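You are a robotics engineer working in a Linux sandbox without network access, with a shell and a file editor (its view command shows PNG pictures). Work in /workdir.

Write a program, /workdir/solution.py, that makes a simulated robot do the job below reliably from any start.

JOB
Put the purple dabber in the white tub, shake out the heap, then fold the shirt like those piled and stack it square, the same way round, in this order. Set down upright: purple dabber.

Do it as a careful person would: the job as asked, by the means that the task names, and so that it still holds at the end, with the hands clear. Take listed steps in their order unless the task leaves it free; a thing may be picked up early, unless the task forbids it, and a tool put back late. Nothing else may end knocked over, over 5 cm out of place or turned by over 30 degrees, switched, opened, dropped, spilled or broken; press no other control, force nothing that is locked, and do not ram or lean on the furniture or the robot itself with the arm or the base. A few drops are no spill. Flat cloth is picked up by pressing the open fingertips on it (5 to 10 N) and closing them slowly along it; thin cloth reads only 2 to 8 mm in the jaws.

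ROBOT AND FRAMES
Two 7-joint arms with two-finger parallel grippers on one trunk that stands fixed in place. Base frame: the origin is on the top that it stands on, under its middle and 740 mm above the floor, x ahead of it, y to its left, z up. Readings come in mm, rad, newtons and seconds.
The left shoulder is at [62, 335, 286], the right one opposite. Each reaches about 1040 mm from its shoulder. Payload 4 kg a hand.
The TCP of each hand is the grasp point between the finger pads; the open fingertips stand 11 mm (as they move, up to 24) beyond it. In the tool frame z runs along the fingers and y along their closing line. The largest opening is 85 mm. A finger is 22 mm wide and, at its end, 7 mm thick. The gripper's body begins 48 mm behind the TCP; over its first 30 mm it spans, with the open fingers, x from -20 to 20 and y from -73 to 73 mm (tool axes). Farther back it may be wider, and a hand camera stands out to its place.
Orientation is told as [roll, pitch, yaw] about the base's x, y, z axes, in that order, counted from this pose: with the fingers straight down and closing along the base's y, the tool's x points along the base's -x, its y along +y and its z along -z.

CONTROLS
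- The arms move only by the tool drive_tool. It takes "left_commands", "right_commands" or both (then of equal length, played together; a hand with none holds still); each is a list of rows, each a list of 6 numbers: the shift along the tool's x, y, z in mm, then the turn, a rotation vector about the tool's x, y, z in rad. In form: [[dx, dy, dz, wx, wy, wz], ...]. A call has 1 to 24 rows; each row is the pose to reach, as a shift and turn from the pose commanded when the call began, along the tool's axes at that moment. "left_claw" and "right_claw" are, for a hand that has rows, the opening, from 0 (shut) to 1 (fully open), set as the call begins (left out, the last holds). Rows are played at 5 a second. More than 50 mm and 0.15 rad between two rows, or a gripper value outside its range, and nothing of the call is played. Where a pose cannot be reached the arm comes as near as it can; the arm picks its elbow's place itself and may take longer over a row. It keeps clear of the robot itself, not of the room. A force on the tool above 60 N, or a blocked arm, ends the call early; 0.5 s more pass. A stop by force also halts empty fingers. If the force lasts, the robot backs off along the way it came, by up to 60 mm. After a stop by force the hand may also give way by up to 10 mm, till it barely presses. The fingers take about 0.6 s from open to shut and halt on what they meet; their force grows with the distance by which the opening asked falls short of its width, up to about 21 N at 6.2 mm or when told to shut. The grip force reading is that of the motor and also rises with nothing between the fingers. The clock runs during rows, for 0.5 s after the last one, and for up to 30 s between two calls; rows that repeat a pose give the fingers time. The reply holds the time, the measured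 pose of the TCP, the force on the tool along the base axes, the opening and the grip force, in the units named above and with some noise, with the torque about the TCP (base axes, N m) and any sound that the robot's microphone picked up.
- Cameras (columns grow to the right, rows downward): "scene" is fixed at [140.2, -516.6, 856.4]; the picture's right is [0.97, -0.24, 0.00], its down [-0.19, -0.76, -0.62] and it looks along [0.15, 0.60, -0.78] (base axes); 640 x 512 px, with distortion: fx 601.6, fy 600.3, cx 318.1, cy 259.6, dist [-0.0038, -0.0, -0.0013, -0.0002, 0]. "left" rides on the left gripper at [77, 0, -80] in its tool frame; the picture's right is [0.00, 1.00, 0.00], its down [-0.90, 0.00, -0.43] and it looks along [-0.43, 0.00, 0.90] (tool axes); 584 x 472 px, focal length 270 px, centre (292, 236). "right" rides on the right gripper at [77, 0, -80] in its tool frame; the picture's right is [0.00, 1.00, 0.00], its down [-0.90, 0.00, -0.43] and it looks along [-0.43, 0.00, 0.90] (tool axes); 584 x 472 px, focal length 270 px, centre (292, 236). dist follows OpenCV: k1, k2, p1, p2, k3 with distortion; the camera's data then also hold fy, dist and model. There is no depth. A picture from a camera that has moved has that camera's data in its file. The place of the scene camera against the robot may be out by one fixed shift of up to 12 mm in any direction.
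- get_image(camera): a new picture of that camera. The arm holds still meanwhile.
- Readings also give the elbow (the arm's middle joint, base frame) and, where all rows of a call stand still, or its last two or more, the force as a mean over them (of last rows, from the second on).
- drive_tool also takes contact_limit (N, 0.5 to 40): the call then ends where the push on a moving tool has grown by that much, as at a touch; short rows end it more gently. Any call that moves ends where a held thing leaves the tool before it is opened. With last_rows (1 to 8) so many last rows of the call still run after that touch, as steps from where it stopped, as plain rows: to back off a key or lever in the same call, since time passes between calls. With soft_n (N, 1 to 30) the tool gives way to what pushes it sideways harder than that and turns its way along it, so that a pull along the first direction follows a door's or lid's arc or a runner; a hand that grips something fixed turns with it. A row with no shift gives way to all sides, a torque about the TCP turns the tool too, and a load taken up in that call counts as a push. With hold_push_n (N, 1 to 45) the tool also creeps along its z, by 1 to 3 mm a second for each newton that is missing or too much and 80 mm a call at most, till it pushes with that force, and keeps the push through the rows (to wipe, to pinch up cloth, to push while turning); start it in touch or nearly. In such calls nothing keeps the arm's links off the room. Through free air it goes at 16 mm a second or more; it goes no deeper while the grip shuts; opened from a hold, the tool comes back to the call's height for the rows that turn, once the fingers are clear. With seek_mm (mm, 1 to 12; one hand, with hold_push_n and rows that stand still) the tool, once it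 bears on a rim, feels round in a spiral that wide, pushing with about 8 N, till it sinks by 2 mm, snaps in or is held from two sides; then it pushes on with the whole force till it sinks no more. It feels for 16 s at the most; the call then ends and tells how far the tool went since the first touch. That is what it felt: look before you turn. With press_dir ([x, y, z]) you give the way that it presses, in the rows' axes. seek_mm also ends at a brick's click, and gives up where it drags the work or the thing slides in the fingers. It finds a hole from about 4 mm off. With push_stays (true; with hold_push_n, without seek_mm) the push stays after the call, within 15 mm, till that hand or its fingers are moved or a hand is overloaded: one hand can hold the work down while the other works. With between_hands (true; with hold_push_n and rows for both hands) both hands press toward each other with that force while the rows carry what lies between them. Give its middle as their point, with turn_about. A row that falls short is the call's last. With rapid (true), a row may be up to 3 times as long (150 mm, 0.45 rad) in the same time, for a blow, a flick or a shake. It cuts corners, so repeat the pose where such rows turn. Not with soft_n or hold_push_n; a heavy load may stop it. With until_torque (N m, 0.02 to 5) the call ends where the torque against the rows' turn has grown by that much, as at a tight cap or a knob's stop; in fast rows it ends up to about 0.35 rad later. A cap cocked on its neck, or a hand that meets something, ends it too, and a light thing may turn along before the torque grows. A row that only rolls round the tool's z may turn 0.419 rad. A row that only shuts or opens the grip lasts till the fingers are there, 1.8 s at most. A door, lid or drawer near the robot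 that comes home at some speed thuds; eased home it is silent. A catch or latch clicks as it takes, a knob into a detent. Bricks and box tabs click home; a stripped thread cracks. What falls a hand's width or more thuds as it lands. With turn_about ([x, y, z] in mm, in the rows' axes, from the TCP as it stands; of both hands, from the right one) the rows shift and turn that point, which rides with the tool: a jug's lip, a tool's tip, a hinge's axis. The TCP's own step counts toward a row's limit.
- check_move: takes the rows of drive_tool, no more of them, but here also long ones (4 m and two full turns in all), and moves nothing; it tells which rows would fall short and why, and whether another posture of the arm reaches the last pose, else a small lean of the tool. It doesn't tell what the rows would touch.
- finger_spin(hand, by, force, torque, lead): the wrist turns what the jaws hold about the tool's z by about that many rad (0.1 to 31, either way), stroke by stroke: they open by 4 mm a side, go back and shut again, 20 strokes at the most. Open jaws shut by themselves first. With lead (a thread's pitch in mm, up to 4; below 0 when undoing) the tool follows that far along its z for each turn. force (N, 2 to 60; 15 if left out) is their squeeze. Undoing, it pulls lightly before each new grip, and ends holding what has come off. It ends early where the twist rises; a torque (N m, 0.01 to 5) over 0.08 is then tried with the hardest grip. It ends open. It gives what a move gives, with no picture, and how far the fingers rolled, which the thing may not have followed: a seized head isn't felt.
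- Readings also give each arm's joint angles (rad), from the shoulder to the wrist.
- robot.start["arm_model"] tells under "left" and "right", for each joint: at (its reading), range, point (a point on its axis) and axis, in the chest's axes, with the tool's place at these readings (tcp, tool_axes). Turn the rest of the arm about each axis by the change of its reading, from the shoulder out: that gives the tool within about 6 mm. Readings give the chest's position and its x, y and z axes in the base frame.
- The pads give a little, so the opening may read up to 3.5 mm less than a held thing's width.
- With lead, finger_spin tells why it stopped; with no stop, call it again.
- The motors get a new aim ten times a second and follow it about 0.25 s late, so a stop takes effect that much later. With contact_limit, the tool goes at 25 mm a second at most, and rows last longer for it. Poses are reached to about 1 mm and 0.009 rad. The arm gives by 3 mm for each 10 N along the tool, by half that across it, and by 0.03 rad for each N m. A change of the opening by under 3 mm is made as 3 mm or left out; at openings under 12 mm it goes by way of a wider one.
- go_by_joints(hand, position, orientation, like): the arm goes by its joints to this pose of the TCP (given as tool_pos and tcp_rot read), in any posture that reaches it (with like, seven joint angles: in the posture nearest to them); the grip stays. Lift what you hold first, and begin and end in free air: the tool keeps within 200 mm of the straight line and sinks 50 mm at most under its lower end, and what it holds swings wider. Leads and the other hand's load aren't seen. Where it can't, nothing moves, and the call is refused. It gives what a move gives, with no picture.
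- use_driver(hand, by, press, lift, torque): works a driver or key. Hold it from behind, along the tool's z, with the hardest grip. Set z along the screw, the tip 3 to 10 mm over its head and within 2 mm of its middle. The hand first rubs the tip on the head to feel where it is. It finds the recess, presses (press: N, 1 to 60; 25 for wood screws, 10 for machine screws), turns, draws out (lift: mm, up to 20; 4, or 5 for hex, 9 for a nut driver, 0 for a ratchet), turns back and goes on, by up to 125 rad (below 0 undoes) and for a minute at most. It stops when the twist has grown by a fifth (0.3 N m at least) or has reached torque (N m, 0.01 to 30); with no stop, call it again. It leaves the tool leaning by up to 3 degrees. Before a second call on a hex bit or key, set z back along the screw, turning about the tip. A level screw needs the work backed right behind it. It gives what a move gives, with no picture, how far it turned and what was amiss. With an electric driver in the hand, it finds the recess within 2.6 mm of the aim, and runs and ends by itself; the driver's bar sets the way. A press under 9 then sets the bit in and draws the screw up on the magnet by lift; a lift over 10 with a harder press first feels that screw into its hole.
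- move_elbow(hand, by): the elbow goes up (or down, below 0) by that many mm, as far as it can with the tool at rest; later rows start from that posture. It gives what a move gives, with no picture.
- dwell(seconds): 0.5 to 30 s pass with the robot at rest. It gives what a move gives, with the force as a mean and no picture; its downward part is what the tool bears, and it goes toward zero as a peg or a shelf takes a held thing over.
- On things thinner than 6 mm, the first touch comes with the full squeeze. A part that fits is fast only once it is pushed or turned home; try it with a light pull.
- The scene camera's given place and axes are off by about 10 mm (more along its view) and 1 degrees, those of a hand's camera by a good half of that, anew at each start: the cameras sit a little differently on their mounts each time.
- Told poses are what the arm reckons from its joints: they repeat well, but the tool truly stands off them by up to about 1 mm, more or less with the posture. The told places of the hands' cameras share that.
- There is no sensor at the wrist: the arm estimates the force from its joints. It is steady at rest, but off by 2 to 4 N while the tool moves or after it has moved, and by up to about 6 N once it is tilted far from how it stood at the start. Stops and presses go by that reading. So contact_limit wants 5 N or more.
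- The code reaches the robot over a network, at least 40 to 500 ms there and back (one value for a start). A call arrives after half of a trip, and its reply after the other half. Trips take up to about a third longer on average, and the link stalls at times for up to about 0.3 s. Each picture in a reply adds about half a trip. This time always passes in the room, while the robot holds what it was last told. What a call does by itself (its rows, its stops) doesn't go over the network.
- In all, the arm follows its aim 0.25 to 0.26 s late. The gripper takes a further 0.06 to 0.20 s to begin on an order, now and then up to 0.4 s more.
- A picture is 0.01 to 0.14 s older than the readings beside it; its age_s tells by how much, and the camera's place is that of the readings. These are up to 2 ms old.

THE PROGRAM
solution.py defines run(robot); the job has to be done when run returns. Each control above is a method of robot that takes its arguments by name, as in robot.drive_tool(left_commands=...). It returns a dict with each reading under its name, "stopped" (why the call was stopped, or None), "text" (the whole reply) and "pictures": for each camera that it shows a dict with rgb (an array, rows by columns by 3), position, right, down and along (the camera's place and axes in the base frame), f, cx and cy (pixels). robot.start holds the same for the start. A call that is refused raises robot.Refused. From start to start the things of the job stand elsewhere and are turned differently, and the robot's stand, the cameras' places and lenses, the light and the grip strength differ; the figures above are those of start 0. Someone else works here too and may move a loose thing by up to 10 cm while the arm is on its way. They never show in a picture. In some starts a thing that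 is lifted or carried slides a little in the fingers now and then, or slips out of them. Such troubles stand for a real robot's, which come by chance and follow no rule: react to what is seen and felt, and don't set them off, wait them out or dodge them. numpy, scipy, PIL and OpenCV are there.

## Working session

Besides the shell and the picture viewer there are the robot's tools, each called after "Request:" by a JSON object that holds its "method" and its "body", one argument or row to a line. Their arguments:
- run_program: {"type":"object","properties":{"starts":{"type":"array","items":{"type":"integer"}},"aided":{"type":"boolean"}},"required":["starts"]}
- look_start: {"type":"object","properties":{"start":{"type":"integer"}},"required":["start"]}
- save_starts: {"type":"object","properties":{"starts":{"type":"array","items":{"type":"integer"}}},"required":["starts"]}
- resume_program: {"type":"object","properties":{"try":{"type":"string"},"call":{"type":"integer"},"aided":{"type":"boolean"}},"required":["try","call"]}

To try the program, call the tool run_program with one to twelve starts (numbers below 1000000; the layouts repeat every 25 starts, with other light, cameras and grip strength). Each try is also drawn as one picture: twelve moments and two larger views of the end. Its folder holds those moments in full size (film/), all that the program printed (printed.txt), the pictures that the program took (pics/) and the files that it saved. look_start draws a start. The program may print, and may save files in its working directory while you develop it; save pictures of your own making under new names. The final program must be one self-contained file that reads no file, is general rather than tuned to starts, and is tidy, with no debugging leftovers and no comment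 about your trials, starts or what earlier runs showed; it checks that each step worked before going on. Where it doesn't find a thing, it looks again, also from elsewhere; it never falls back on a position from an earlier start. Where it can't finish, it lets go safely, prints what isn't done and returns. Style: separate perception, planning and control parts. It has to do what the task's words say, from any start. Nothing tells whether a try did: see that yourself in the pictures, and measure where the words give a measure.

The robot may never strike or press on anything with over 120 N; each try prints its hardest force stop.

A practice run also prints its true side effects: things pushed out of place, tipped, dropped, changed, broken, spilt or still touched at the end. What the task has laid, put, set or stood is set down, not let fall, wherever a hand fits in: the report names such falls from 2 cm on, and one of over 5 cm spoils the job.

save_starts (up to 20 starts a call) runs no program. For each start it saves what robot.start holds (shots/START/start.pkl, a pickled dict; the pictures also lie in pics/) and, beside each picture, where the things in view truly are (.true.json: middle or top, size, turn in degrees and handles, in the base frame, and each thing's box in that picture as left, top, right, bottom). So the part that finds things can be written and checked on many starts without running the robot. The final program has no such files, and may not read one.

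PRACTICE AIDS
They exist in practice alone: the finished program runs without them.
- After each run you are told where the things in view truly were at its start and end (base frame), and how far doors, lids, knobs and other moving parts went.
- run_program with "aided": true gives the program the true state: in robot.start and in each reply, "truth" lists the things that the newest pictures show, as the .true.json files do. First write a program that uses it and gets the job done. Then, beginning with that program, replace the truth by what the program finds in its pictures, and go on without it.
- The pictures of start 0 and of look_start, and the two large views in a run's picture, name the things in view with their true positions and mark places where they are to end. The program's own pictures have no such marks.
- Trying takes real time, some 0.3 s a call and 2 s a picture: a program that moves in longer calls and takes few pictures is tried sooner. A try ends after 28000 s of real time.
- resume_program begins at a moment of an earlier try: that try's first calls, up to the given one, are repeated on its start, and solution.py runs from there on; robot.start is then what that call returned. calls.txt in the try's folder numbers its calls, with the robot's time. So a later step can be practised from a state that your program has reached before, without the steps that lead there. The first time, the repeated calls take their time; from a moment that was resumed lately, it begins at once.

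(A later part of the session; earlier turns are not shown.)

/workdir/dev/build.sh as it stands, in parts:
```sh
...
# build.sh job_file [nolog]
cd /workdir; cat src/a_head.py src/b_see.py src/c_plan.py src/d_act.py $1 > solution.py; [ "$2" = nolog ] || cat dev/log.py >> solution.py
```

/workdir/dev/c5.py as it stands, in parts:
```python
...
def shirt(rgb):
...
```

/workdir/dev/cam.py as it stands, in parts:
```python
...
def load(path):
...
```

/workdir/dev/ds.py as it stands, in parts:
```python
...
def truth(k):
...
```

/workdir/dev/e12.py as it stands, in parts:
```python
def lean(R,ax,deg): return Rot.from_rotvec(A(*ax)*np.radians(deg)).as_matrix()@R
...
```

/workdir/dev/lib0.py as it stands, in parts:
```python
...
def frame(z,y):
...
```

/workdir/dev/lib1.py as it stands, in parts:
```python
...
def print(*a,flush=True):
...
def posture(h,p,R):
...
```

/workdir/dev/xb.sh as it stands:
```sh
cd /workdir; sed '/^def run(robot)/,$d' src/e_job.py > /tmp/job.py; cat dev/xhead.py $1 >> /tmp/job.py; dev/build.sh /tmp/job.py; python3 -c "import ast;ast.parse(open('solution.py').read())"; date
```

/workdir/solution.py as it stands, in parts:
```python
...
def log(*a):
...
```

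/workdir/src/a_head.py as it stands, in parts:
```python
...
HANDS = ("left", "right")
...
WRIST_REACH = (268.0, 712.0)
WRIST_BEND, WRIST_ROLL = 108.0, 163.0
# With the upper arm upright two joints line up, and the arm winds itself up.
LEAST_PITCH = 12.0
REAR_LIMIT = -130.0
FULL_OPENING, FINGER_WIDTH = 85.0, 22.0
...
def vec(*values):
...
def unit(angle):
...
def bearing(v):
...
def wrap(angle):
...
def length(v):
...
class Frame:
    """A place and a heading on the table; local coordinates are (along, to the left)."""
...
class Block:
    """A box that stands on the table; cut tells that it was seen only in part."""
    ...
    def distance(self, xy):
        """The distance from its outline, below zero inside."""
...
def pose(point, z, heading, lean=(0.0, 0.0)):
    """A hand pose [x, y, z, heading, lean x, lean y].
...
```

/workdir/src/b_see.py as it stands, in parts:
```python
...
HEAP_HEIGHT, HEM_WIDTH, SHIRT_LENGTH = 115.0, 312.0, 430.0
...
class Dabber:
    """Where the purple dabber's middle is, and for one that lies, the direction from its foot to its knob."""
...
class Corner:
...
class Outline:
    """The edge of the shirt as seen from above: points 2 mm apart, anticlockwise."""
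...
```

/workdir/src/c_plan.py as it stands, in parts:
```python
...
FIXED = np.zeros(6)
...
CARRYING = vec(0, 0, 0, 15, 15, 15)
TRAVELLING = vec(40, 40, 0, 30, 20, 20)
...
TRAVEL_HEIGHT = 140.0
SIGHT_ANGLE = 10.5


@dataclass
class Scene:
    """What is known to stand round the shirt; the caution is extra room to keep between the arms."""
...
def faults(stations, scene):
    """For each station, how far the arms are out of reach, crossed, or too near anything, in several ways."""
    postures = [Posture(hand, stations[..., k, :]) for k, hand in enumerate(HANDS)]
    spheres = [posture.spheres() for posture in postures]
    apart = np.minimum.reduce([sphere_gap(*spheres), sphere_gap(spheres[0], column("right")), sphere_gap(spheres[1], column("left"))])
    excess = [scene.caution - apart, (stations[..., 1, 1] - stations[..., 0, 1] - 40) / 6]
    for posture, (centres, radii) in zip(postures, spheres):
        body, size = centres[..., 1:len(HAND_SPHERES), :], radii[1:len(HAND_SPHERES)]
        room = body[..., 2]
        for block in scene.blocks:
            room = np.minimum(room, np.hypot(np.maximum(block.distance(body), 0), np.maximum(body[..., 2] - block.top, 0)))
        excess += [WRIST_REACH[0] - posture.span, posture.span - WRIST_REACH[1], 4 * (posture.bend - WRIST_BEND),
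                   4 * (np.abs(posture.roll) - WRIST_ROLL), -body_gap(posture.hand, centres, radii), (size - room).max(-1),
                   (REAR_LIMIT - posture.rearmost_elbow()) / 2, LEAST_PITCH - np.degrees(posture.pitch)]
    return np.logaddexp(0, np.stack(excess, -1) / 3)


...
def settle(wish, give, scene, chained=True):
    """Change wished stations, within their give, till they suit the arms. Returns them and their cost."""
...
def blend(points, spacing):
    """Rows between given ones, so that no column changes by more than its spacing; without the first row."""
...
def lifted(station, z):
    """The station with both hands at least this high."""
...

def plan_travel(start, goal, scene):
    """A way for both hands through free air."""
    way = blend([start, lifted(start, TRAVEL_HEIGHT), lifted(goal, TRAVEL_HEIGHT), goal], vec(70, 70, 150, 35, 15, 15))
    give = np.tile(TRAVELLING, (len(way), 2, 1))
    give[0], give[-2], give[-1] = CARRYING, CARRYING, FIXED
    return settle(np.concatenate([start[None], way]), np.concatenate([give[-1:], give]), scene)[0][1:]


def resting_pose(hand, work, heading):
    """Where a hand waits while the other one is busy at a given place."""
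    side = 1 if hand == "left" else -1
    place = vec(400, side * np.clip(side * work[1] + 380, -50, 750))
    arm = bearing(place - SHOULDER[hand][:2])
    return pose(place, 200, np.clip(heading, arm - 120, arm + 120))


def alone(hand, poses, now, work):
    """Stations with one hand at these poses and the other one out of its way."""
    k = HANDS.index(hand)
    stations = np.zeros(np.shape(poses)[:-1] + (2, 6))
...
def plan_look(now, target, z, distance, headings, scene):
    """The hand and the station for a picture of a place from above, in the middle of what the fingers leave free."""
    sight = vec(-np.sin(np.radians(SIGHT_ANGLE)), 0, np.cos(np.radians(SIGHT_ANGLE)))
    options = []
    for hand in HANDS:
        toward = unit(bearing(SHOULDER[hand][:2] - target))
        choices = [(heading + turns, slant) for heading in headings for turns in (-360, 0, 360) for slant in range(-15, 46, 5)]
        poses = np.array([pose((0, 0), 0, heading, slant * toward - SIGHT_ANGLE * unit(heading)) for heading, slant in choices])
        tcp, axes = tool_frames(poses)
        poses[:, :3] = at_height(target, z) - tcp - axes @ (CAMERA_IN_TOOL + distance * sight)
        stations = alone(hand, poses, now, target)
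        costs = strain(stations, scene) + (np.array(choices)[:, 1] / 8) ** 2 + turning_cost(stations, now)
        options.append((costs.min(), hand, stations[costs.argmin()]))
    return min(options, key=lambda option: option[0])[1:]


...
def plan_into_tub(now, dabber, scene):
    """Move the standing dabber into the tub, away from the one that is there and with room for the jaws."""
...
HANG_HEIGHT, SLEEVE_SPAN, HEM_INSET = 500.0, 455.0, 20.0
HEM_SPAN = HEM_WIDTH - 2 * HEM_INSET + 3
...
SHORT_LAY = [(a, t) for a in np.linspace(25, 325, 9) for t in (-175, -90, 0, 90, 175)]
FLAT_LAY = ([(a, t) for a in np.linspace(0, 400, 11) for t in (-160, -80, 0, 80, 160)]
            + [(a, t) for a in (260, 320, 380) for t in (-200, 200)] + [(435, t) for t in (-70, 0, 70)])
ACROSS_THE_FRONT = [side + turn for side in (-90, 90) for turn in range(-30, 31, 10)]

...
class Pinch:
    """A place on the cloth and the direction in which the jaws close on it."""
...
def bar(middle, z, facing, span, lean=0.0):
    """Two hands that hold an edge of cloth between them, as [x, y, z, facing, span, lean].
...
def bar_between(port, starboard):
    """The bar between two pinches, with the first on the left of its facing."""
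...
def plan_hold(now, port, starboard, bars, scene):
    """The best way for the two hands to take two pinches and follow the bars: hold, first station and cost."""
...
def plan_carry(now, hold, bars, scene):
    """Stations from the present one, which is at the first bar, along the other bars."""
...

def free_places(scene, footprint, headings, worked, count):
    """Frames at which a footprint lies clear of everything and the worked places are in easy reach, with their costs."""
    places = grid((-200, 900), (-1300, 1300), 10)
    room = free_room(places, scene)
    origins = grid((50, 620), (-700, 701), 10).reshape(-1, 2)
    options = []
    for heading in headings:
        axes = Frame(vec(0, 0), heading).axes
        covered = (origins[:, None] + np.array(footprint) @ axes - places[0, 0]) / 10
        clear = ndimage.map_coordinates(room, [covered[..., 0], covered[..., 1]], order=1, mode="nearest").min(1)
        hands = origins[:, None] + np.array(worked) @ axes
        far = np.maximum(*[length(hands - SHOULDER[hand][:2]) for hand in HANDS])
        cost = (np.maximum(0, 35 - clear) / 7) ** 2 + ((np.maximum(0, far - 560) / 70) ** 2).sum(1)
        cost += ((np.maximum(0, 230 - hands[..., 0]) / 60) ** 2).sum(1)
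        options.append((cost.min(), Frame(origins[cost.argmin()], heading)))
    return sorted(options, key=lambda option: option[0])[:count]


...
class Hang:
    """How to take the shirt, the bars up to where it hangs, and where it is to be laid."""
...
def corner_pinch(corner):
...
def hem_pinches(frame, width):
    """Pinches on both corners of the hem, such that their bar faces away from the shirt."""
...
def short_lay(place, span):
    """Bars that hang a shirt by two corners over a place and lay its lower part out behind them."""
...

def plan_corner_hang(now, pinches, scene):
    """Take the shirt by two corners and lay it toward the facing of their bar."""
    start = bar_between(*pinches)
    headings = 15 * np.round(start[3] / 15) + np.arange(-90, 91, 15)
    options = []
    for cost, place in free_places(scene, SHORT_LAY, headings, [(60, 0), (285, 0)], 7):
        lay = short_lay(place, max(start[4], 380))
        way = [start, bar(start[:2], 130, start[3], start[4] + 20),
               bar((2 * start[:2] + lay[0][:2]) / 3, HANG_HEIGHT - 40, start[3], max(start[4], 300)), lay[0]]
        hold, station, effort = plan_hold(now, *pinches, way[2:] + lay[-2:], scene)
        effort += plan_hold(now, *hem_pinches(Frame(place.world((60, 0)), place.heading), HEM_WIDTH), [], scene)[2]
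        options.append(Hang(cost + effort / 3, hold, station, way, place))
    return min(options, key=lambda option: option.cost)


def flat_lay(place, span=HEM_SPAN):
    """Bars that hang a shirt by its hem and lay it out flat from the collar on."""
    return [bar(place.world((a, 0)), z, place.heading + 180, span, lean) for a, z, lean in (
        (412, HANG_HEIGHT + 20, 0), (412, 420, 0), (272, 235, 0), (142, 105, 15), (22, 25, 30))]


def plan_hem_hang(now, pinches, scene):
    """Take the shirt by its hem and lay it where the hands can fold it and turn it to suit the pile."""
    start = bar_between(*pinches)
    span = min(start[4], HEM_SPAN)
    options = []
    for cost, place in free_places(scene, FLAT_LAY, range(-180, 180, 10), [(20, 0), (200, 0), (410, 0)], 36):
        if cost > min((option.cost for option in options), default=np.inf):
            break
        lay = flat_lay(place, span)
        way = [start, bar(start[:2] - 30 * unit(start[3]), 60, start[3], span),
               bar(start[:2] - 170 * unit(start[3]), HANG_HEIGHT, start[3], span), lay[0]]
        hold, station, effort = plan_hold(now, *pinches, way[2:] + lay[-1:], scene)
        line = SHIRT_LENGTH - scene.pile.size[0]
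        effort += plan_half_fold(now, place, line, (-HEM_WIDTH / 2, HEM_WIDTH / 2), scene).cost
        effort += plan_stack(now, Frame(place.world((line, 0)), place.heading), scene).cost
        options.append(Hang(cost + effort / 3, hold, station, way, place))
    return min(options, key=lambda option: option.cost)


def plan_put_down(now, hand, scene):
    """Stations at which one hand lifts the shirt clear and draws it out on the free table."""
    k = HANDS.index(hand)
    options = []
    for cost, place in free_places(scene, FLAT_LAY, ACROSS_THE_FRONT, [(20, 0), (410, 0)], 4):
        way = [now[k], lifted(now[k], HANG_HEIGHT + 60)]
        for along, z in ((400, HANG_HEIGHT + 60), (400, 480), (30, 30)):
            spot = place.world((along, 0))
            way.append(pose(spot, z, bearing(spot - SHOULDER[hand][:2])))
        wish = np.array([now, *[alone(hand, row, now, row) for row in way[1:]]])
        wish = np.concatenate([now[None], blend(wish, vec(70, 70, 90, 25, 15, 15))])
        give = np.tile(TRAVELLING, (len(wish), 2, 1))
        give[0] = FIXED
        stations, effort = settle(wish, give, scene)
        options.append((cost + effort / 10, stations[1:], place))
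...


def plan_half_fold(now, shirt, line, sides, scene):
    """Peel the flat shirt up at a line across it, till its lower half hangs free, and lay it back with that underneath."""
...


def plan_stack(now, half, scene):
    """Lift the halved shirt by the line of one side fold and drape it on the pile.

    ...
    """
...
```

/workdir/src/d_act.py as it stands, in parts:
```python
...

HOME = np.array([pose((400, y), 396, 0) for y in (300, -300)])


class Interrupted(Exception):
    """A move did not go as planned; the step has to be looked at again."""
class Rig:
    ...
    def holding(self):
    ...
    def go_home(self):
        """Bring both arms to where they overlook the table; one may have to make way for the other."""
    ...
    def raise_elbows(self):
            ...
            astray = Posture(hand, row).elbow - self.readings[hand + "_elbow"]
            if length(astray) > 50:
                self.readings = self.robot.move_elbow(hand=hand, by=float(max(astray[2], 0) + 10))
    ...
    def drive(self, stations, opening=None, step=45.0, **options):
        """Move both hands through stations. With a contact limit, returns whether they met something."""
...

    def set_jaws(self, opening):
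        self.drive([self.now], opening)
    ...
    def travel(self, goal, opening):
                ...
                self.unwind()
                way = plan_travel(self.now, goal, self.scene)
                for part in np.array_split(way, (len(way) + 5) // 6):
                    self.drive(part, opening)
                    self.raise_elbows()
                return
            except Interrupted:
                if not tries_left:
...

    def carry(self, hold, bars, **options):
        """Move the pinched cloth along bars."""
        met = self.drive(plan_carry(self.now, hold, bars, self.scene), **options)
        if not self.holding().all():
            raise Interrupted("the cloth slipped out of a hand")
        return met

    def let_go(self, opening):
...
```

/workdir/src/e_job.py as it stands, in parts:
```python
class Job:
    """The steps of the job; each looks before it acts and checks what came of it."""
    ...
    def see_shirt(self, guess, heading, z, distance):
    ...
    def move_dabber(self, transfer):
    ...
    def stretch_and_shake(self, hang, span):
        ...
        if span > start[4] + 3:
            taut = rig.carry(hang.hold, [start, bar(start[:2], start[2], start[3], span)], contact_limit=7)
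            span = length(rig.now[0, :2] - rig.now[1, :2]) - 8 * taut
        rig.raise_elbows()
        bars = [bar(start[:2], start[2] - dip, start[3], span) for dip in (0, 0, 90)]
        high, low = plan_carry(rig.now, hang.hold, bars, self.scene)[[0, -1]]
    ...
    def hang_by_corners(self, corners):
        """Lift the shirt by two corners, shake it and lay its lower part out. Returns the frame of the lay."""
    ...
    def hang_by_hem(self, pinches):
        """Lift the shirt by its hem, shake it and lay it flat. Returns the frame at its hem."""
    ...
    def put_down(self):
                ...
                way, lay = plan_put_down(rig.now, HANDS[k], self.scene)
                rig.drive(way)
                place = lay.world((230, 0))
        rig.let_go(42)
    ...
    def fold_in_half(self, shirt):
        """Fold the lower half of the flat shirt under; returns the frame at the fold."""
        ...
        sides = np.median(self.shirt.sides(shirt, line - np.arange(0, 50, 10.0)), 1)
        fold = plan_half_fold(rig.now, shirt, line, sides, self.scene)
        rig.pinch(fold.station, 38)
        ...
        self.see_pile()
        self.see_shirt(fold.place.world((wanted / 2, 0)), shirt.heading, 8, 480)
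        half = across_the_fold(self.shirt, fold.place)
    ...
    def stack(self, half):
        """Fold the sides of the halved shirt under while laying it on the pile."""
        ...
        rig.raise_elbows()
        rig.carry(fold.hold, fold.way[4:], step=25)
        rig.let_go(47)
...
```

```bash
cd /workdir; cat dev/r1.py; python3 - <<'E'
import pickle, numpy as np
np.set_printoptions(precision=2,suppress=True)
S=pickle.load(open('shots/5/start.pkl','rb'))
for h in ('left','right'):
    M=S['arm_model'][h]
    for k,v in M.items(): print(h,k,np.array(v))
E
```

```text
import json,glob,re,sys,pickle
exec(open('/workdir/src/a_head.py').read())
np.set_printoptions(precision=0,suppress=True,linewidth=200)
def seg(a,b,c,d):
    t=np.linspace(0,1,25)[:,None]; return spatial.distance.cdist(a+t*(b-a),c+t*(d-c)).min()
for f in sorted(glob.glob('/workdir/runs/026_*/log.txt')):
    raw=[json.loads(l) for l in open(f.replace('log','raw'))]
    L=[l for l in open(f) if l.startswith('#') and ' t=' in l]
    prev=None
    for i,l in enumerate(L):
        if 'out of reach' not in l: continue
        P={}
        for h,p,r,e,j in raw[2*i:2*i+2]:
            R=Rotation.from_euler('xyz',r).as_matrix()@TOOL_AT_ZERO; p=np.array(p); w=p-R[:,2]*WRIST_TO_TCP
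            P[h]=dict(col=(at_height(SHOULDER[h],0.),SHOULDER[h]),up=(SHOULDER[h],np.array(e)),fore=(np.array(e),w),hand=(w,p),cam=(p+R@vec(80,0,-85),p+R@vec(58,0,-165)),j=np.degrees(j),w=w)
        who=re.search(r"'(\w+) hand out",l).group(1); oth='left' if who=='right' else 'right'
        d=sorted((seg(*P[who][a],*P[oth][b]),a,b) for a in('up','fore','hand','cam') for b in('col','up','fore','hand','cam'))[:2]
        own=min((seg(*P[who][a],*P[who][b]),a,b) for a in('hand','cam') for b in('col','up'))
        print(f.split('/')[3][9:],l.split()[0],who,(re.findall(r'row \d+: ([^;]*)',l)+['?'])[0][-22:],[(round(x),a,b) for x,a,b in d],'own',round(own[0]),own[1:],'span',round(length(P[who]['w']-SHOULDER[who])),'j',P[who]['j'])
S=pickle.load(open('/workdir/shots/0/start.pkl','rb'))['arm_model']
for h in HANDS: print(h,[np.degrees(j['range']).round() for j in S[h]['joints']] if 'joints' in S[h] else S[h])
left at [ 0.62  0.47 -0.07  1.04  0.03  1.63  2.47]
left range [[-3.05  3.05]
 [-2.2   2.2 ]
 [-3.05  3.05]
 [ 0.03  2.53]
 [-3.05  3.05]
 [-2.04  2.04]
 [-3.05  3.05]]
left point [[  60.   330.  -128.3]
 [  63.1  334.4    0. ]
 [ 144.7  284.3  187.5]
 [ 218.7  224.   375.1]
 [ 377.    89.   388.5]
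 [ 459.4   22.8  395.2]
 [ 459.3   22.7  227.8]]
left axis [[ 0.    0.   -1.  ]
 [ 0.58  0.82  0.  ]
 [ 0.37 -0.26  0.89]
 [ 0.63  0.78 -0.03]
 [ 0.78 -0.62  0.06]
 [ 0.63  0.78 -0.  ]
 [-0.    0.   -1.  ]]
left slides [False False False False False False False]
left tcp [459.2  22.7  85.7]
left tool_axes [[-1.  0.  0.]
 [ 0.  1.  0.]
 [-0.  0. -1.]]
right at [ 0.67  0.45  1.14  1.62 -0.42  1.34 -2.62]
right range [[-3.05  3.05]
 [-2.2   2.2 ]
 [-3.05  3.05]
 [ 0.03  2.53]
 [-3.05  3.05]
 [-2.04  2.04]
 [-3.05  3.05]]
right point [[  60.  -330.  -128.3]
 [  63.4 -334.2    0. ]
 [ 138.6 -282.2  189.6]
 [ 212.3 -219.8  376.6]
 [ 390.7 -315.8  327.1]
 [ 480.2 -367.2  303.2]
 [ 480.2 -367.2  135.8]]
right axis [[ 0.    0.    1.  ]
 [-0.62  0.78  0.  ]
 [-0.34 -0.27 -0.9 ]
 [ 0.38  0.84 -0.39]
 [-0.84  0.49  0.23]
 [ 0.5   0.87 -0.  ]
 [ 0.    0.    1.  ]]
right slides [False False False False False False False]
right tcp [ 480.1 -367.3   -6.3]
right tool_axes [[-1.  0.  0.]
 [ 0.  1. -0.]
 [-0. -0. -1.]]
```

```bash
cd /workdir; cat > dev/fake.py <<'E'
"""A stand-in robot with the arms' kinematics (minimum-norm steps), for dry runs of the planner."""
import numpy as np, pickle
from scipy import linalg, spatial
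from scipy.spatial.transform import Rotation as Rot
R0=np.diag([-1.,1,-1]); MODEL=pickle.load(open('/workdir/shots/5/start.pkl','rb'))['arm_model']; CH=np.array([0,0,286.])
LIM=np.array([3.05,2.2,3.05,2.53,3.05,2.04,3.05]); H=('left','right')
def fk(h,q):
    M=MODEL[h]; R=np.eye(3); t=np.zeros(3); pts=[]; ax=[]
    Qs=Rot.from_rotvec(np.array(M['axis'])*(q-M['at'])[:,None]).as_matrix()
    for p,a,Q in zip(np.array(M['point']),np.array(M['axis']),Qs):
        pts.append(R@p+t); ax.append(R@a); t=t+R@(p-Q@p); R=R@Q
    tcp=R@M['tcp']+t; J=np.vstack([np.cross(ax,tcp-np.array(pts)).T/1000,np.array(ax).T])
    return tcp+CH,R@np.array(M['tool_axes']).T,J,np.array(pts)+CH
def ik(h,q,p,R,n=4):
    for _ in range(n):
        tcp,A,J,_p=fk(h,q); e=np.r_[(p-tcp)/1000,Rot.from_matrix(R@A.T).as_rotvec()]
        q=q+J.T@np.linalg.solve(J@J.T+1e-5*np.eye(6),e)
    return q
def seg(a,b):
    t=np.linspace(0,1,14)[:,None]; return spatial.distance.cdist(a[0]+t*(a[1]-a[0]),b[0]+t*(b[1]-b[0])).min()
class Fake:
    class Refused(Exception): pass
    def __init__(s):
        s.q={h:np.array(MODEL[h]['at']) for h in H}; s.p={h:fk(h,s.q[h])[0] for h in H}; s.R={h:Rot.from_matrix(fk(h,s.q[h])[1]).as_matrix() for h in H}
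        s.w={h:85.3 for h in H}; s.t=0; s.start=s.rep(); s.tag=''; s.stats={}; s.swings=0
    def rep(s):
        d={'clock':round(s.t,1),'stopped':None,'text':'clock'}
        for h in H: d.update({h+'_tool_pos':s.p[h].tolist(),h+'_tcp_rot':Rot.from_matrix(s.R[h]@R0).as_euler('xyz').tolist(),h+'_grip_width':s.w[h],h+'_force':[0,0,0],h+'_joint angles':s.q[h].tolist(),h+'_elbow':fk(h,s.q[h])[3][3].tolist()})
        return d
    def note(s):
        P={}; v={}
        for h in H:
            tcp,A,J,p=fk(h,s.q[h]); sh=p[0]*[1,1,0]+CH
            P[h]=[(sh*[1,1,0],sh),(sh,p[3]),(p[3],p[5]),(p[5],tcp-A[:,2]*110)]
            ex=np.degrees(np.abs(s.q[h])-LIM); v[h[0].upper()+'j']=(ex.max()+4,int(ex.argmax())+1); v[h[0].upper()+'wall']=(-160-p[3][0],'')
        v['gap']=max((128-seg(a,b),'cufh'[i]+'cufh'[j]) for i,a in enumerate(P['left']) for j,b in enumerate(P['right']))
        st=s.stats.setdefault(s.tag,{})
        for k,x in v.items(): st[k]=max(st.get(k,x),x,key=lambda y:y[0])
    def drive_tool(s,**k):
        f=3 if k.get('rapid') else 1; way={}
        for h in H:
            rows=np.array(k[h+'_commands']); P=np.vstack([np.zeros(6),rows]); Q=Rot.from_rotvec(P[:,3:])
            assert len(rows)<=24 and np.linalg.norm(np.diff(P[:,:3],axis=0),axis=1).max()<=50*f and (Q[:-1].inv()*Q[1:]).magnitude().max()<=0.15*f,(h,rows)
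            way[h]=[(s.p[h]+s.R[h]@r[:3],s.R[h]@q) for r,q in zip(rows,Q[1:].as_matrix())]
            if h+'_claw' in k: s.w[h]=round(max(3,k[h+'_claw']*85),1)
        for i in range(len(rows)):
            for h in H: s.p[h],s.R[h]=way[h][i]; s.q[h]=ik(h,s.q[h],*way[h][i],3)
            s.note()
        s.t+=0.2*len(rows)+0.7; return s.rep()
    def move_elbow(s,hand,by):
        q=s.q[hand]; z0=fk(hand,q)[3][3][2]
        for _ in range(60):
            _a,_b,J,p=fk(hand,q); n=linalg.null_space(J)[:,0]*0.04
            c=[ik(hand,q+d,s.p[hand],s.R[hand],1) for d in(n,-n)]; z=[fk(hand,x)[3][3][2] for x in c]; i=int(np.argmax(z))
            if z[i]<p[3][2]+0.02 or z[i]>z0+by or (np.abs(c[i])>LIM).any(): break
            q=c[i]
        s.q[hand]=q; s.t+=1.1; return s.rep()
    def go_by_joints(s,hand,position,orientation,like):
        s.p[hand]=np.array(position); s.R[hand]=Rot.from_euler('xyz',orientation).as_matrix()@R0; s.q[hand]=ik(hand,np.array(like),s.p[hand],s.R[hand]); s.t+=7; s.swings+=1; return s.rep()
    def get_image(s,camera):
        return {'pictures':{camera:dict(rgb=np.zeros((472,584,3),np.uint8),position=s.p[camera],right=[1,0,0],down=[0,-1,0],along=[0,0,-1],f=270,cx=292,cy=236)}}
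E
cat > dev/sim.py <<'E'
"""Plan every step for every layout from the true places, and report the worst faults along the rows."""
import sys,os; sys.path.insert(0,'/workdir/dev'); os.makedirs('/tmp/dry',exist_ok=True); os.chdir('/tmp/dry')
from fake import Fake
from ds import truth
exec(open(os.environ.get('SOL','/workdir/solution.py')).read())
print=builtins.print
FRONT={7:515,8:515,9:512,22:512,14:465}; RIGHT={7:-400,8:-400,13:-400,14:-400,22:-400,24:-400,1:-552,11:-552,12:-552,4:-900,10:-752}
NAMES=['arms','cross']+[h+n for h in 'LR' for n in('near','far','bend','roll','body','room','rear')]
def world(k):
    T=truth(k); tp=T.get('folded blue painting shirt',dict(centre=[330,380],yaw=90)); tb=T['white tub']
    r=RIGHT.get(k,-450)
    return Scene(Block(Frame(vec(0,(r+900)/2),0),(2*FRONT.get(k,563),900-r),0),Block(Frame(vec(*tb['centre'][:2]),tb['yaw']),(115,115),40),
            Block(Frame(vec(*T['orange dabber']['centre'][:2]),0),(34,34),54),Block(Frame(vec(*tp['centre'][:2]),tp['yaw']-90),(227,189),46)),T
class Rec(Rig):
    def __init__(s,*a): super().__init__(*a); s.worst={}; s.lean={}; s.shifts={h:np.zeros(3) for h in HANDS}
    def rows_to(s,st,step):
        rows=super().rows_to(st,step); f=faults(rows,s.scene); e=3*np.log(np.expm1(np.maximum(f,1e-9))).max(0); tag=s.robot.tag
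        s.worst[tag]=np.maximum(s.worst.get(tag,-99),e); s.lean[tag]=max(s.lean.get(tag,0),length(rows[...,4:]).max()); return rows
    def picture(s,hand): return None
class Shape:
    def __init__(s,pts,roof=None): s.points=np.vstack([np.linspace(a,b,int(length(b-a))+2) for a,b in zip(pts,np.roll(pts,-1,0))]); s.roof=roof; s.place=s.points.mean(0); s.area=0; s.cut=False
    sides=Outline.sides; ends=Outline.ends; block=Outline.block
def shirt_at(frame,w=158,n=428): return Shape(frame.world([(0,-w),(n-(w-48)*.4,-w),(n,-48),(n,48),(n-(w-48)*.4,w),(0,w)]),1)
shows_tub=peek=lambda *a:True
along_the_sides=lambda o,f:f; report=packet_error=lambda *a:0
def go(k):
    scene,T=world(k); bot=Fake(); job=Job(bot); job.scene=scene; rig=job.rig=Rec(bot,scene); rig.go_home()
    c=vec(*T['yellow painting shirt']['centre'][:2]); oc=np.array(T['yellow painting shirt']['own_corners'])[:,:2]
    yaw=bearing(oc[3]-oc[2])-136.3+127.4; F=Frame(c,yaw-127.4)
    job.shirt=Shape(F.world([(100,0),(0,100),(-100,0),(0,-100)]))
    out=[]; t0=time.process_time(); fr=lambda f:f'({f.origin[0]:.0f},{f.origin[1]:.0f},{wrap(f.heading):.0f})'
    def look(place,heading,z,d): bot.tag+='_'; rig.look(place,z,d,[wrap(heading+t) for t in(0,90,180,270)])
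    job.see_shirt=look
    def across(o,f): job.shirt=shirt_at(f,158,227); return f
    globals()['across_the_fold']=across
    bot.tag='dab'; D=Dabber(vec(*T['purple dabber']['centre'][:2])) if 'purple dabber' in T else None
    if D:
        job.dabber=D; globals()['find_dabber']=lambda v:D
        rig.look(scene.tub.place,40,280,range(-180,180,30)); rig.look(D.place,25,240,range(-180,180,30)); w=rig.widths; rig.widths=lambda:vec(23,23); job.move_dabber(plan_into_tub(rig.now,D,scene)); rig.widths=w
    bot.tag='heap'; look(c,0,8,340)
    bot.tag='h1'; L1=job.hang_by_corners([Corner(F.world((-74,62)),F.heading+130,90),Corner(F.world((46,-95)),F.heading-75,90)])
    F1=Frame(L1.world((60,0)),L1.heading); job.shirt=shirt_at(F1); bot.tag='h2'
    F2=job.hang_by_hem(hem_pinches(F1,304)); job.shirt=shirt_at(F2)
    job.see_pile=lambda:rig.look(scene.pile.place,46,360,range(-180,180,30))
    bot.tag='half'; H=job.fold_in_half(F2); bot.tag='st'; job.stack(H)
    bot.tag='end'; rig.look(scene.tub.place,40,280,range(-180,180,30))
    print(k,fr(F1),fr(F2),fr(H),f't={bot.t:.0f} sw={bot.swings} cpu={time.process_time()-t0:.0f}','|',*[f"{t}:"+','.join(f'{NAMES[i]}{e[i]:.0f}' for i in np.flatnonzero(e>9)) for t,e in rig.worst.items() if e.max()>9],
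          '| lean',*[f'{t}:{v:.0f}' for t,v in rig.lean.items() if v>42 and '_' not in t],'| REAL',*[f'{t}:{n}{x[1]}={x[0]:.0f}' for t,st in bot.stats.items() for n,x in st.items() if x[0]>0],flush=True)
for k in map(int,sys.argv[1:]):
    try: go(k)
    except Exception: print(k,traceback.format_exc()[-500:]); break
E
python3 - <<'E'
def sub(path, old, new, count=1):
    s=open(path).read(); assert s.count(old)>=1, (path, old); open(path,'w').write(s.replace(old,new,count))
A,B,C,D,J=['/workdir/src/'+n for n in ('a_head.py','b_see.py','c_plan.py','d_act.py','e_job.py')]
sub(A,'# With the upper arm upright two joints line up, and the arm winds itself up.\nLEAST_PITCH = 12.0\n','')
sub(C,', LEAST_PITCH - np.degrees(posture.pitch)]',']')
s=open(C).read()
i=s.index('def plan_travel('); j=s.index('def resting_pose(')
s=s[:i]+'''def plan_travel(start, goal, scene):
    """A way for both hands through free air: straight, or else one after the other, or round by their homes."""
    first, last = lifted(start, TRAVEL_HEIGHT), lifted(goal, TRAVEL_HEIGHT)
    detours = [[np.array([last[0], first[1]])], [np.array([first[0], last[1]])]]
    detours += [[np.where(np.arange(2)[:, None] == k, HOME, end) for end in (first, last)] for k in (0, 1)]
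    options = []
    for detour in ([], *detours):
        way = blend([start, first, *detour, last, goal], vec(70, 70, 150, 35, 15, 15))
        give = np.tile(TRAVELLING, (len(way) + 1, 2, 1))
        give[0], give[1], give[-2], give[-1] = FIXED, CARRYING, CARRYING, FIXED
        stations, cost = settle(np.concatenate([start[None], way]), give, scene)
        options.append((cost + len(way), stations[1:]))
        halfway = np.linspace(stations[:-1], stations[1:], 3)
        if faults(halfway, scene).max() < faults(np.array([start, goal]), scene).max() + 2.5:
            return stations[1:]
    return min(options, key=lambda option: option[0])[1]


'''+s[j:]
s=s.replace('SIGHT_ANGLE = 10.5\n','SIGHT_ANGLE = 10.5\nHOME = np.array([pose((400, y), 396, 0) for y in (300, -300)])\n')
s=s.replace('''ACROSS_THE_FRONT = [''','''HALF_LAY = [(a, t) for a in (0, 60) for t in (-165, -80, 0, 80, 165)] + [(a, t) for a in (120, 180) for t in (-200, -100, 0, 100, 200)] + [
    (235, t) for t in (-70, 0, 70)]
ACROSS_THE_FRONT = [''')
s=s.replace('''        cost += ((np.maximum(0, 230 - hands[..., 0]) / 60) ** 2).sum(1)
''','''        cost += ((np.maximum(0, 230 - hands[..., 0]) / 90) ** 2).sum(1)
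''')
s=s.replace('''(412, HANG_HEIGHT + 20, 0), (412, 420, 0), (272, 235, 0), (142, 105, 15), (22, 25, 30))]''','''(412, HANG_HEIGHT + 20, 0), (412, 420, 0), (272, 235, 0), (142, 105, 5), (22, 20, 10))]''')
i=s.index('def plan_corner_hang('); j=s.index('def flat_lay(')
s=s[:i]+'''def cheapest(places, plan):
    """The best of the plans for some places, which come with their own costs, the lowest first."""
    best = None
    for cost, place in places:
        if best is None or cost < best.cost:
            option = plan(place)
            option.cost = cost + option.cost / 3
            best = option if best is None or option.cost < best.cost else best
    return best


def plan_corner_hang(now, pinches, scene):
    """Take the shirt by two corners and lay it toward the facing of their bar."""
    start = bar_between(*pinches)

    def plan(place):
        lay = short_lay(place, max(start[4], 380))
        way = [start, bar(start[:2], 130, start[3], start[4] + 20),
               bar((2 * start[:2] + lay[0][:2]) / 3, HANG_HEIGHT - 40, start[3], max(start[4], 300)), lay[0]]
        hold, station, effort = plan_hold(now, *pinches, way[2:] + lay[-2:], scene)
        effort += plan_hold(now, *hem_pinches(Frame(place.world((60, 0)), place.heading), HEM_WIDTH), [], scene)[2]
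        return Hang(effort, hold, station, way, place)

    headings = 15 * np.round(start[3] / 15) + np.arange(-90, 91, 15)
    return cheapest(free_places(scene, SHORT_LAY, headings, [(60, 0), (285, 0)]), plan)


'''+s[j:]
i=s.index('def plan_hem_hang('); j=s.index('def plan_put_down(')
s=s[:i]+'''def plan_hem_hang(now, pinches, scene):
    """Take the shirt by its hem and lay it flat where the hands can take it again at its waist."""
    start = bar_between(*pinches)
    span = min(start[4], HEM_SPAN)

    def plan(place):
        lay = flat_lay(place, span)
        way = [start, bar(start[:2] - 30 * unit(start[3]), 60, start[3], span),
               bar(start[:2] - 170 * unit(start[3]), HANG_HEIGHT, start[3], span), lay[0]]
        hold, station, effort = plan_hold(now, *pinches, way[2:] + lay[2::2], scene)
        effort += plan_hold(now, *waist_pinches(place, SHIRT_LENGTH / 2, (-HEM_WIDTH / 2, HEM_WIDTH / 2)), [], scene)[2]
        return Hang(effort, hold, station, way, place)

    return cheapest(free_places(scene, FLAT_LAY, range(-180, 180, 10), [(20, 0), (200, 0), (410, 0)]), plan)


'''+s[j:]
s=s.replace("ACROSS_THE_FRONT, [(20, 0), (410, 0)], 4):","ACROSS_THE_FRONT, [(20, 0), (410, 0)])[:4]:")
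s=s.replace("def free_places(scene, footprint, headings, worked, count):","def free_places(scene, footprint, headings, worked):").replace("key=lambda option: option[0])[:count]","key=lambda option: option[0])")
i=s.index('def plan_half_fold('); j=s.index('def plan_stack(')
s=s[:i]+'''def waist_pinches(shirt, line, sides):
    return [Pinch(shirt.world((line, across)), shirt.heading) for across in (sides[0] + 22, sides[1] - 22)]


def plan_half_fold(now, pinches, scene):
    """Lift the flat shirt by its waist, so that it hangs folded, and lay it, turned toward the pile, with its lower half underneath."""
    start = bar_between(*pinches)
    span = start[4] + 3
    lift = [bar(start[:2] - back * unit(start[3]), z, start[3], span) for back, z in ((10, 25), (180, 210), (170, 290))]

    def plan(place):
        lay = [bar(place.world((along, 0)), z, place.heading + 180, span, lean) for along, z, lean in (
            (215, 290, 0), (215, 232, 0), (120, 125, 10), (40, 50, 22), (-3, 16, 25))]
        hold, station, effort = plan_hold(now, *pinches, [lift[-1], lay[0], lay[-1]], scene)
        return Hang(effort + plan_stack(now, place, scene).cost, hold, station, [start, *lift, *lay], place)

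    return cheapest(free_places(scene, HALF_LAY, range(-180, 180, 15), [(0, -135), (0, 135), (215, -135), (215, 135)]), plan)


'''+s[j:]
open(C,'w').write(s)
sub(D,'''HOME = np.array([pose((400, y), 396, 0) for y in (300, -300)])


''','')
sub(J,'plan_half_fold(rig.now, shirt, line, sides, self.scene)','plan_half_fold(rig.now, waist_pinches(shirt, line, sides), self.scene)')
sub(J,'self.see_shirt(fold.place.world((wanted / 2, 0)), shirt.heading, 8, 480)','self.see_shirt(fold.place.world((wanted / 2, 0)), fold.place.heading, 8, 480)')
E
dev/build.sh src/e_job.py; time bash dev/simall.sh
```

```text
0 (222,-10,30) (100,20,10) (290,90,-75) t=174 sw=4 cpu=25 | h1:Lbend13 | lean | REAL half:Lj7=29 half_:Lj7=65 st:Lj7=355
1 (266,-122,75) (540,-30,-180) (420,0,-165) t=153 sw=2 cpu=26 | | lean | REAL h1:Rj4=0 st:gapfh=7
2 (230,0,0) (100,30,0) (290,90,-75) t=157 sw=2 cpu=29 | | lean | REAL h1:Rj7=3 st:gapfh=31
3 (228,-14,15) (100,-10,10) (290,90,-75) t=151 sw=2 cpu=27 | | lean | REAL h1:Rj7=22
4 (200,300,0) (290,520,-80) (210,290,-60) t=181 sw=4 cpu=18 | h1:arms24,Lbend30 | lean | REAL h1:Lj6=26 h1:Rj6=23 h1:gaphu=19 half:gapuf=3
5 (228,44,-15) (210,190,-70) (290,90,-75) t=172 sw=4 cpu=34 | | lean | REAL half:Lj7=3 st:gapuf=29
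6 (228,-54,15) (220,210,-70) (290,90,-75) t=160 sw=3 cpu=32 | | lean | REAL st:gapfh=17
7 (280,-70,90) (320,-130,100) (330,-70,105) t=168 sw=2 cpu=23 | | lean st:53 | REAL h1:gaphf=3 h1_:gaphf=3 st:Lj7=20
8 (280,-110,90) (330,-150,100) (330,-70,105) t=162 sw=3 cpu=29 | | lean st:51 | REAL h1:Rj7=15 st:Lj7=26
9 (280,-110,90) (330,-170,100) (400,40,-165) t=160 sw=3 cpu=30 | | lean | REAL h1:gaphf=6 h1_:gaphf=7 st:gapuh=2
10 (198,-244,15) (320,-460,90) (300,-30,-90) t=167 sw=2 cpu=13 | | lean | REAL half:Rj7=11 half:gaphf=9 st:gapfh=3
11 (222,-198,45) (220,-270,70) (330,-110,90) t=150 sw=2 cpu=28 | | lean | REAL h1:Rj4=0
13 (230,198,-60) (160,-50,50) (290,20,90) t=180 sw=4 cpu=27 | | lean st:53 | REAL h1:Lj1=22 h2:Lj7=28 st:Lj7=5
14 (270,-60,90) (250,-170,90) (190,-10,15) t=172 sw=3 cpu=24 | h1:Lbody23 | lean st:48 | REAL h1:gapff=11 st:Lj7=4
15 (250,128,-60) (110,80,0) (290,100,-75) t=164 sw=3 cpu=32 | | lean | REAL h2:Lj4=0 st:gapfh=26
16 (276,-72,75) (210,-190,70) (290,90,-75) t=180 sw=3 cpu=34 | | lean st:44 | REAL h1:Lj7=13 half:Lj7=24 st:gapff=32
17 (266,-132,75) (390,-170,110) (420,90,-135) t=162 sw=2 cpu=33 | | lean | REAL
18 (256,-162,75) (260,-220,80) (330,-110,90) t=164 sw=3 cpu=22 | | lean st:43 | REAL h1:Rj7=24 st:Lj7=14
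19 (266,-122,75) (220,-190,70) (290,90,-75) t=175 sw=2 cpu=29 | | lean | REAL h1:Lj7=8 h1:Rj7=0 half:Lj7=19 st:gapfh=49
20 (240,148,-60) (190,-170,70) (320,-60,90) t=174 sw=3 cpu=31 | | lean st:45 | REAL h2:Lj7=23 half:Rj7=20
21 (276,192,-75) (500,150,-160) (380,-30,135) t=179 sw=3 cpu=28 | | lean st:43 | REAL h1:Rj3=8 h1:gapuh=23 h2:Rj7=0
22 (280,-50,90) (320,-120,100) (410,80,-180) t=160 sw=2 cpu=32 | | lean | REAL h1:Rj7=5
23 (246,-162,75) (220,-180,70) (290,90,-75) t=187 sw=3 cpu=32 | | lean | REAL h1:Rj7=17 half:Lj7=20 st:gapfh=32
24 (222,-20,30) (220,260,-70) (290,90,-75) t=152 sw=2 cpu=28 | | lean st:43 | REAL st:gapuh=18
real	5m57.046s
user	11m6.234s
sys	0m2.360s
```

```bash
cd /workdir; cat > dev/k3.py <<'E'
import sys; args=sys.argv[1:]; sys.argv=sys.argv[:1]
exec(open('/workdir/dev/sim.py').read())
for k in map(int,args):
    scene,T=world(k); now=HOME.copy()
    c=vec(*T['yellow painting shirt']['centre'][:2]); oc=np.array(T['yellow painting shirt']['own_corners'])[:,:2]
    yaw=bearing(oc[3]-oc[2])-136.3+127.4; F=Frame(c,yaw-127.4)
    pinches=[corner_pinch(x) for x in [Corner(F.world((-74,62)),F.heading+130,90),Corner(F.world((46,-95)),F.heading-75,90)]]
    start=bar_between(*pinches); print(k,start)
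    for cost,place in sorted(free_places(scene,SHORT_LAY,range(-90,91,15),[(60,0),(285,0)]),key=lambda o:o[1].heading):
        lay = short_lay(place, max(start[4], 380))
        way = [start, bar(start[:2], 130, start[3], start[4] + 20), bar((2 * start[:2] + lay[0][:2]) / 3, HANG_HEIGHT - 40, start[3], max(start[4], 300)), lay[0]]
        print('  ',place.heading,place.origin,'free %.1f'%cost,'hold %.1f'%plan_hold(now,*pinches,way[2:]+lay[-2:],scene)[2],'hem %.1f'%plan_hold(now, *hem_pinches(Frame(place.world((60, 0)), place.heading), HEM_WIDTH), [], scene)[2])
    for cost,place in sorted(free_places(scene,FLAT_LAY,range(-180,180,20),[(20,0),(200,0),(410,0)]),key=lambda o:o[1].heading):
        print('  flat',place.heading,place.origin,'free %.1f'%cost,end=';')
    print()
E
OMP_NUM_THREADS=1 python3 dev/k3.py 16 19 7
```

```text
16 [ 206. -180.    0.   37.  173.    0.]
   -90 [280. 180.] free 0.0 hold 15.0 hem 0.2
   -75 [230. 220.] free 0.0 hold 14.3 hem 0.2
   -60 [210. 200.] free 0.0 hold 13.8 hem 0.2
   -45 [180.  70.] free 0.4 hold 14.6 hem 0.3
   -30 [170.  90.] free 0.0 hold 14.2 hem 0.2
   -15 [170. 100.] free 0.0 hold 12.6 hem 0.4
   0 [170.  30.] free 0.0 hold 10.5 hem 1.6
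   15 [170. -40.] free 0.0 hold 10.4 hem 0.2
   30 [170. -90.] free 0.0 hold 10.4 hem 0.2
   45 [180. -70.] free 0.1 hold 10.9 hem 0.3
   60 [230. -70.] free 1.1 hold 10.2 hem 0.2
   75 [ 260. -130.] free 0.0 hold 8.4 hem 0.2
   90 [ 280. -170.] free 0.0 hold 8.6 hem 0.2
  flat -180 [540.  10.] free 1.3;  flat -160 [500. 140.] free 8.2;  flat -140 [460. 190.] free 20.1;  flat -120 [420. 190.] free 27.0;  flat -100 [360. 270.] free 1.7;  flat -80 [230. 220.] free 0.5;  flat -60 [190. 220.] free 4.9;  flat -40 [140. 200.] free 17.0;  flat -20 [130. 180.] free 13.4;  flat 0 [100.  50.] free 1.7;  flat 20 [110. -30.] free 4.3;  flat 40 [ 140. -190.] free 18.5;  flat 60 [ 190. -210.] free 4.9;  flat 80 [ 220. -200.] free 3.8;  flat 100 [ 340. -170.] free 0.4;  flat 120 [ 410. -130.] free 6.9;  flat 140 [ 450. -190.] free 30.2;  flat 160 [510. -20.] free 15.9;
19 [ 173. -214.    0.   30.  173.    0.]
   -90 [280. 120.] free 0.0 hold 26.7 hem 0.2
   -75 [230. 220.] free 0.0 hold 24.5 hem 0.2
   -60 [210. 200.] free 0.0 hold 24.1 hem 0.2
   -45 [180.  60.] free 0.0 hold 25.0 hem 0.4
   -30 [170.  60.] free 0.0 hold 24.7 hem 0.3
   -15 [170.  50.] free 0.0 hold 24.3 hem 0.2
   0 [170. -20.] free 0.0 hold 24.3 hem 1.1
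   15 [170. -80.] free 0.0 hold 24.2 hem 0.3
   30 [ 170. -140.] free 0.0 hold 24.1 hem 0.2
   45 [190. -80.] free 0.6 hold 21.5 hem 0.3
   60 [ 230. -150.] free 0.7 hold 16.4 hem 0.2
   75 [ 250. -180.] free 0.0 hold 16.4 hem 0.2
   90 [ 280. -230.] free 0.0 hold 17.8 hem 0.2
  flat -180 [540.   0.] free 1.3;  flat -160 [500. 140.] free 8.2;  flat -140 [470. 170.] free 26.4;  flat -120 [410. 170.] free 18.0;  flat -100 [350. 220.] free 0.4;  flat -80 [230. 220.] free 0.0;  flat -60 [190. 200.] free 5.0;  flat -40 [150. 180.] free 21.9;  flat -20 [120.  90.] free 9.6;  flat 0 [100.  30.] free 1.6;  flat 20 [120. -80.] free 5.7;  flat 40 [ 140. -230.] free 16.5;  flat 60 [ 190. -230.] free 4.8;  flat 80 [ 240. -180.] free 0.5;  flat 100 [ 350. -200.] free 0.2;  flat 120 [ 410. -140.] free 7.9;  flat 140 [ 470. -170.] free 26.4;  flat 160 [500. -30.] free 12.4;
7 [ 151. -185.    0.   29.  173.    0.]
   -90 [280. 220.] free 0.0 hold 27.0 hem 0.2
   -75 [230. 220.] free 0.0 hold 25.7 hem 0.2
   -60 [190. 200.] free 4.0 hold 25.4 hem 0.2
   -45 [150. 230.] free 9.2 hold 25.6 hem 0.4
   -30 [140. 210.] free 7.5 hold 25.7 hem 0.9
   -15 [130. 140.] free 0.2 hold 28.5 hem 2.4
   0 [160.  70.] free 0.0 hold 31.3 hem 3.7
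   15 [130.  20.] free 0.2 hold 76.9 hem 3.7
   30 [130. -30.] free 1.9 hold 31.7 hem 1.2
   45 [150. -60.] free 9.2 hold 27.3 hem 0.5
   60 [190. -20.] free 4.8 hold 29.2 hem 0.8
   75 [ 250. -110.] free 3.5 hold 23.6 hem 0.2
   90 [ 280. -130.] free 0.0 hold 24.3 hem 0.2
  flat -180 [510.  30.] free 14.0;  flat -160 [470. 190.] free 28.7;  flat -140 [440. 180.] free 59.0;  flat -120 [390. 300.] free 45.2;  flat -100 [350. 320.] free 9.9;  flat -80 [250. 280.] free 11.5;  flat -60 [170. 230.] free 38.4;  flat -40 [120. 180.] free 51.4;  flat -20 [ 90. 210.] free 27.7;  flat 0 [80. 70.] free 15.0;  flat 20 [ 90. -30.] free 24.1;  flat 40 [120. -60.] free 53.1;  flat 60 [ 160. -170.] free 39.5;  flat 80 [ 250. -120.] free 24.6;  flat 100 [ 320. -130.] free 2.8;  flat 120 [ 390. -140.] free 30.6;  flat 140 [440. -40.] free 58.3;  flat 160 [480.  40.] free 50.8;
```

```bash
cd /workdir; python3 - <<'E'
def sub(path, old, new, count=1):
    s=open(path).read(); assert s.count(old)>=1, (path, old); open(path,'w').write(s.replace(old,new,count))
A,B,C,D,J=['/workdir/src/'+n for n in ('a_head.py','b_see.py','c_plan.py','d_act.py','e_job.py')]
sub(A,'WRIST_BEND, WRIST_ROLL = 108.0, 163.0','WRIST_BEND, WRIST_ROLL = 108.0, 155.0')
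sub(C,'''def plan_corner_hang(''','''def awkwardness(place, scene):
    """A cost for a high hang with one hand behind the other, and for the turn that is left to do before stacking.

    The shirt is best picked up for stacking with its collar away from the pile.
    """
    ready = scene.pile.frame.heading - 90 * np.sign(scene.pile.place[1])
    return 15 * np.sin(np.radians(place.heading)) ** 2 + (wrap(place.heading - ready) / 40) ** 2


def plan_corner_hang(''')
sub(C,'''HEM_WIDTH), [], scene)[2]
        return Hang(effort, hold''','''HEM_WIDTH), [], scene)[2]
        return Hang(effort + awkwardness(place, scene), hold''')
sub(C,'''HEM_WIDTH / 2)), [], scene)[2]
        return Hang(effort, hold''','''HEM_WIDTH / 2)), [], scene)[2]
        return Hang(effort + awkwardness(place, scene), hold''')
sub(D,'''                way = plan_travel(self.now, goal, self.scene)
                for part in np.array_split(way, (len(way) + 5) // 6):
                    self.drive(part, opening)
                    self.raise_elbows()
                return
''','''                return self.follow(plan_travel(self.now, goal, self.scene), opening)
''')
sub(D,'''    def set_jaws(''','''    def follow(self, stations, opening=None, step=45.0):
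        """Drive a long way in parts, and bring the elbows back up after each."""
        for part in np.array_split(stations, (len(stations) + 4) // 5):
            self.drive(part, opening, step)
            self.raise_elbows()

    def set_jaws(''')
sub(D,'''    def carry(self, hold, bars, **options):
        """Move the pinched cloth along bars."""
        met = self.drive(plan_carry(self.now, hold, bars, self.scene), **options)
        if not self.holding().all():
            raise Interrupted("the cloth slipped out of a hand")
        return met
''','''    def carry(self, hold, bars, step=45.0):
        """Move the pinched cloth along bars."""
        self.follow(plan_carry(self.now, hold, bars, self.scene), step=step)
        if not self.holding().all():
            raise Interrupted("the cloth slipped out of a hand")
''')
sub(J,'''taut = rig.carry(hang.hold, [start, bar(start[:2], start[2], start[3], span)], contact_limit=7)''',
'''wider = plan_carry(rig.now, hang.hold, [start, bar(start[:2], start[2], start[3], span)], self.scene)
            taut = rig.drive(wider, contact_limit=7)''')
sub(J,'''        rig.raise_elbows()
        bars =''','''        bars =''')
sub(J,'''        rig.raise_elbows()
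        rig.carry(fold.hold, fold.way[4:]''','''        rig.carry(fold.hold, fold.way[4:]''')
sub(J,'rig.drive(way)\n                place','rig.follow(way)\n                place')
sub(D,'if length(astray) > 50:','if length(astray) > 40:')
E
dev/build.sh src/e_job.py; time bash dev/simall.sh
```

```text
0 (230,70,0) (100,20,10) (290,90,-75) t=172 sw=2 cpu=23 | | lean | REAL half:Lj7=4 st:gapuh=2
1 (208,-74,15) (80,30,-10) (330,-110,90) t=168 sw=2 cpu=25 | | lean | REAL h1:Rj4=0
2 (230,0,0) (100,30,0) (290,90,-75) t=173 sw=2 cpu=19 | | lean | REAL h1:Rj7=3 half:Lj7=3 st:gapfh=28
3 (208,84,-15) (100,-10,10) (290,90,-75) t=170 sw=2 cpu=28 | | lean | REAL st:gapff=16
4 (200,300,0) (130,290,0) (210,290,-60) t=192 sw=2 cpu=16 | h1:arms24,Lbend26,Lrear13 | lean | REAL h1:Lj6=16 h1:gaphu=9
5 (230,-10,0) (100,30,0) (330,-110,90) t=171 sw=2 cpu=25 | | lean st:42 | REAL h1:Rj7=3
6 (230,-10,0) (100,30,0) (290,90,-75) t=163 sw=2 cpu=24 | | lean | REAL st:gapfh=15
7 (188,124,-15) (350,320,-100) (290,-70,90) t=205 sw=3 cpu=28 | h1:Lbend11 | lean st:53 | REAL h1:Rj4=0 h2:gapfh=5 h2_:gapfh=4 half:gapff=25 st:Lj7=4
8 (220,40,0) (300,280,-90) (290,-70,90) t=187 sw=2 cpu=30 | | lean st:51 | REAL h1:Rj7=6 half:Rj7=14
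9 (220,30,0) (340,240,-100) (400,40,-165) t=177 sw=2 cpu=28 | | lean | REAL h2:gapfh=1 h2_:gapfh=0 st:gapuh=12
10 (198,-244,15) (120,-280,10) (300,-30,-90) t=172 sw=2 cpu=17 | | lean | REAL half:Lj7=3 st:gapfh=2
11 (228,-16,-15) (100,-20,-10) (330,-110,90) t=166 sw=2 cpu=27 | h1:Rbend14,Rrear12 | lean | REAL h1:Rj7=4 h2:Rj7=5
13 (230,198,-60) (110,260,-30) (290,20,90) t=181 sw=2 cpu=22 | | lean st:53 | REAL h2:Lj4=0 st:Lj7=4
14 (270,-60,90) (250,-170,90) (400,-10,165) t=170 sw=2 cpu=18 | h1:Lbody23 | lean st:43 | REAL h1:Rj4=0 h1:gaphf=14 h1_:gaphf=11
15 (230,70,0) (110,80,0) (290,100,-75) t=167 sw=2 cpu=20 | | lean | REAL h2:Lj4=0 st:gapuf=18
16 (230,30,0) (100,50,0) (290,90,-75) t=170 sw=2 cpu=23 | | lean st:44 | REAL half:Lj7=10 st:gapfh=47
17 (230,-10,0) (100,30,0) (290,90,-75) t=175 sw=2 cpu=26 | | lean | REAL half:Lj7=5 st:gapfh=26
18 (228,-6,-15) (100,20,-10) (330,-110,90) t=163 sw=2 cpu=22 | h1:Rbend10,Rrear10 | lean st:43 | REAL h1:Rj7=22 st:Lj7=4
19 (228,34,-15) (100,30,0) (290,90,-75) t=172 sw=2 cpu=23 | | lean | REAL half:Lj7=3 st:gapfh=20
20 (240,148,-60) (100,40,10) (320,-60,90) t=176 sw=2 cpu=27 | | lean st:45 | REAL half:Rj7=4
21 (276,192,-75) (500,150,-160) (380,-30,135) t=183 sw=2 cpu=23 | | lean st:43 | REAL
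22 (198,134,-15) (70,50,10) (290,-70,90) t=187 sw=2 cpu=26 | h1:Lbend11 | lean st:57 | REAL h1:Lj6=4 half:Rj7=4 st:Lj7=0
23 (230,-40,0) (100,20,-10) (290,90,-75) t=181 sw=2 cpu=29 | | lean | REAL half:Lj7=3 st:gapfh=41
24 (230,40,0) (100,60,0) (290,90,-75) t=166 sw=2 cpu=26 | | lean st:43 | REAL half:Lj7=2 st:gapfh=34
real	4m53.434s
user	9m35.136s
sys	0m3.765s
```

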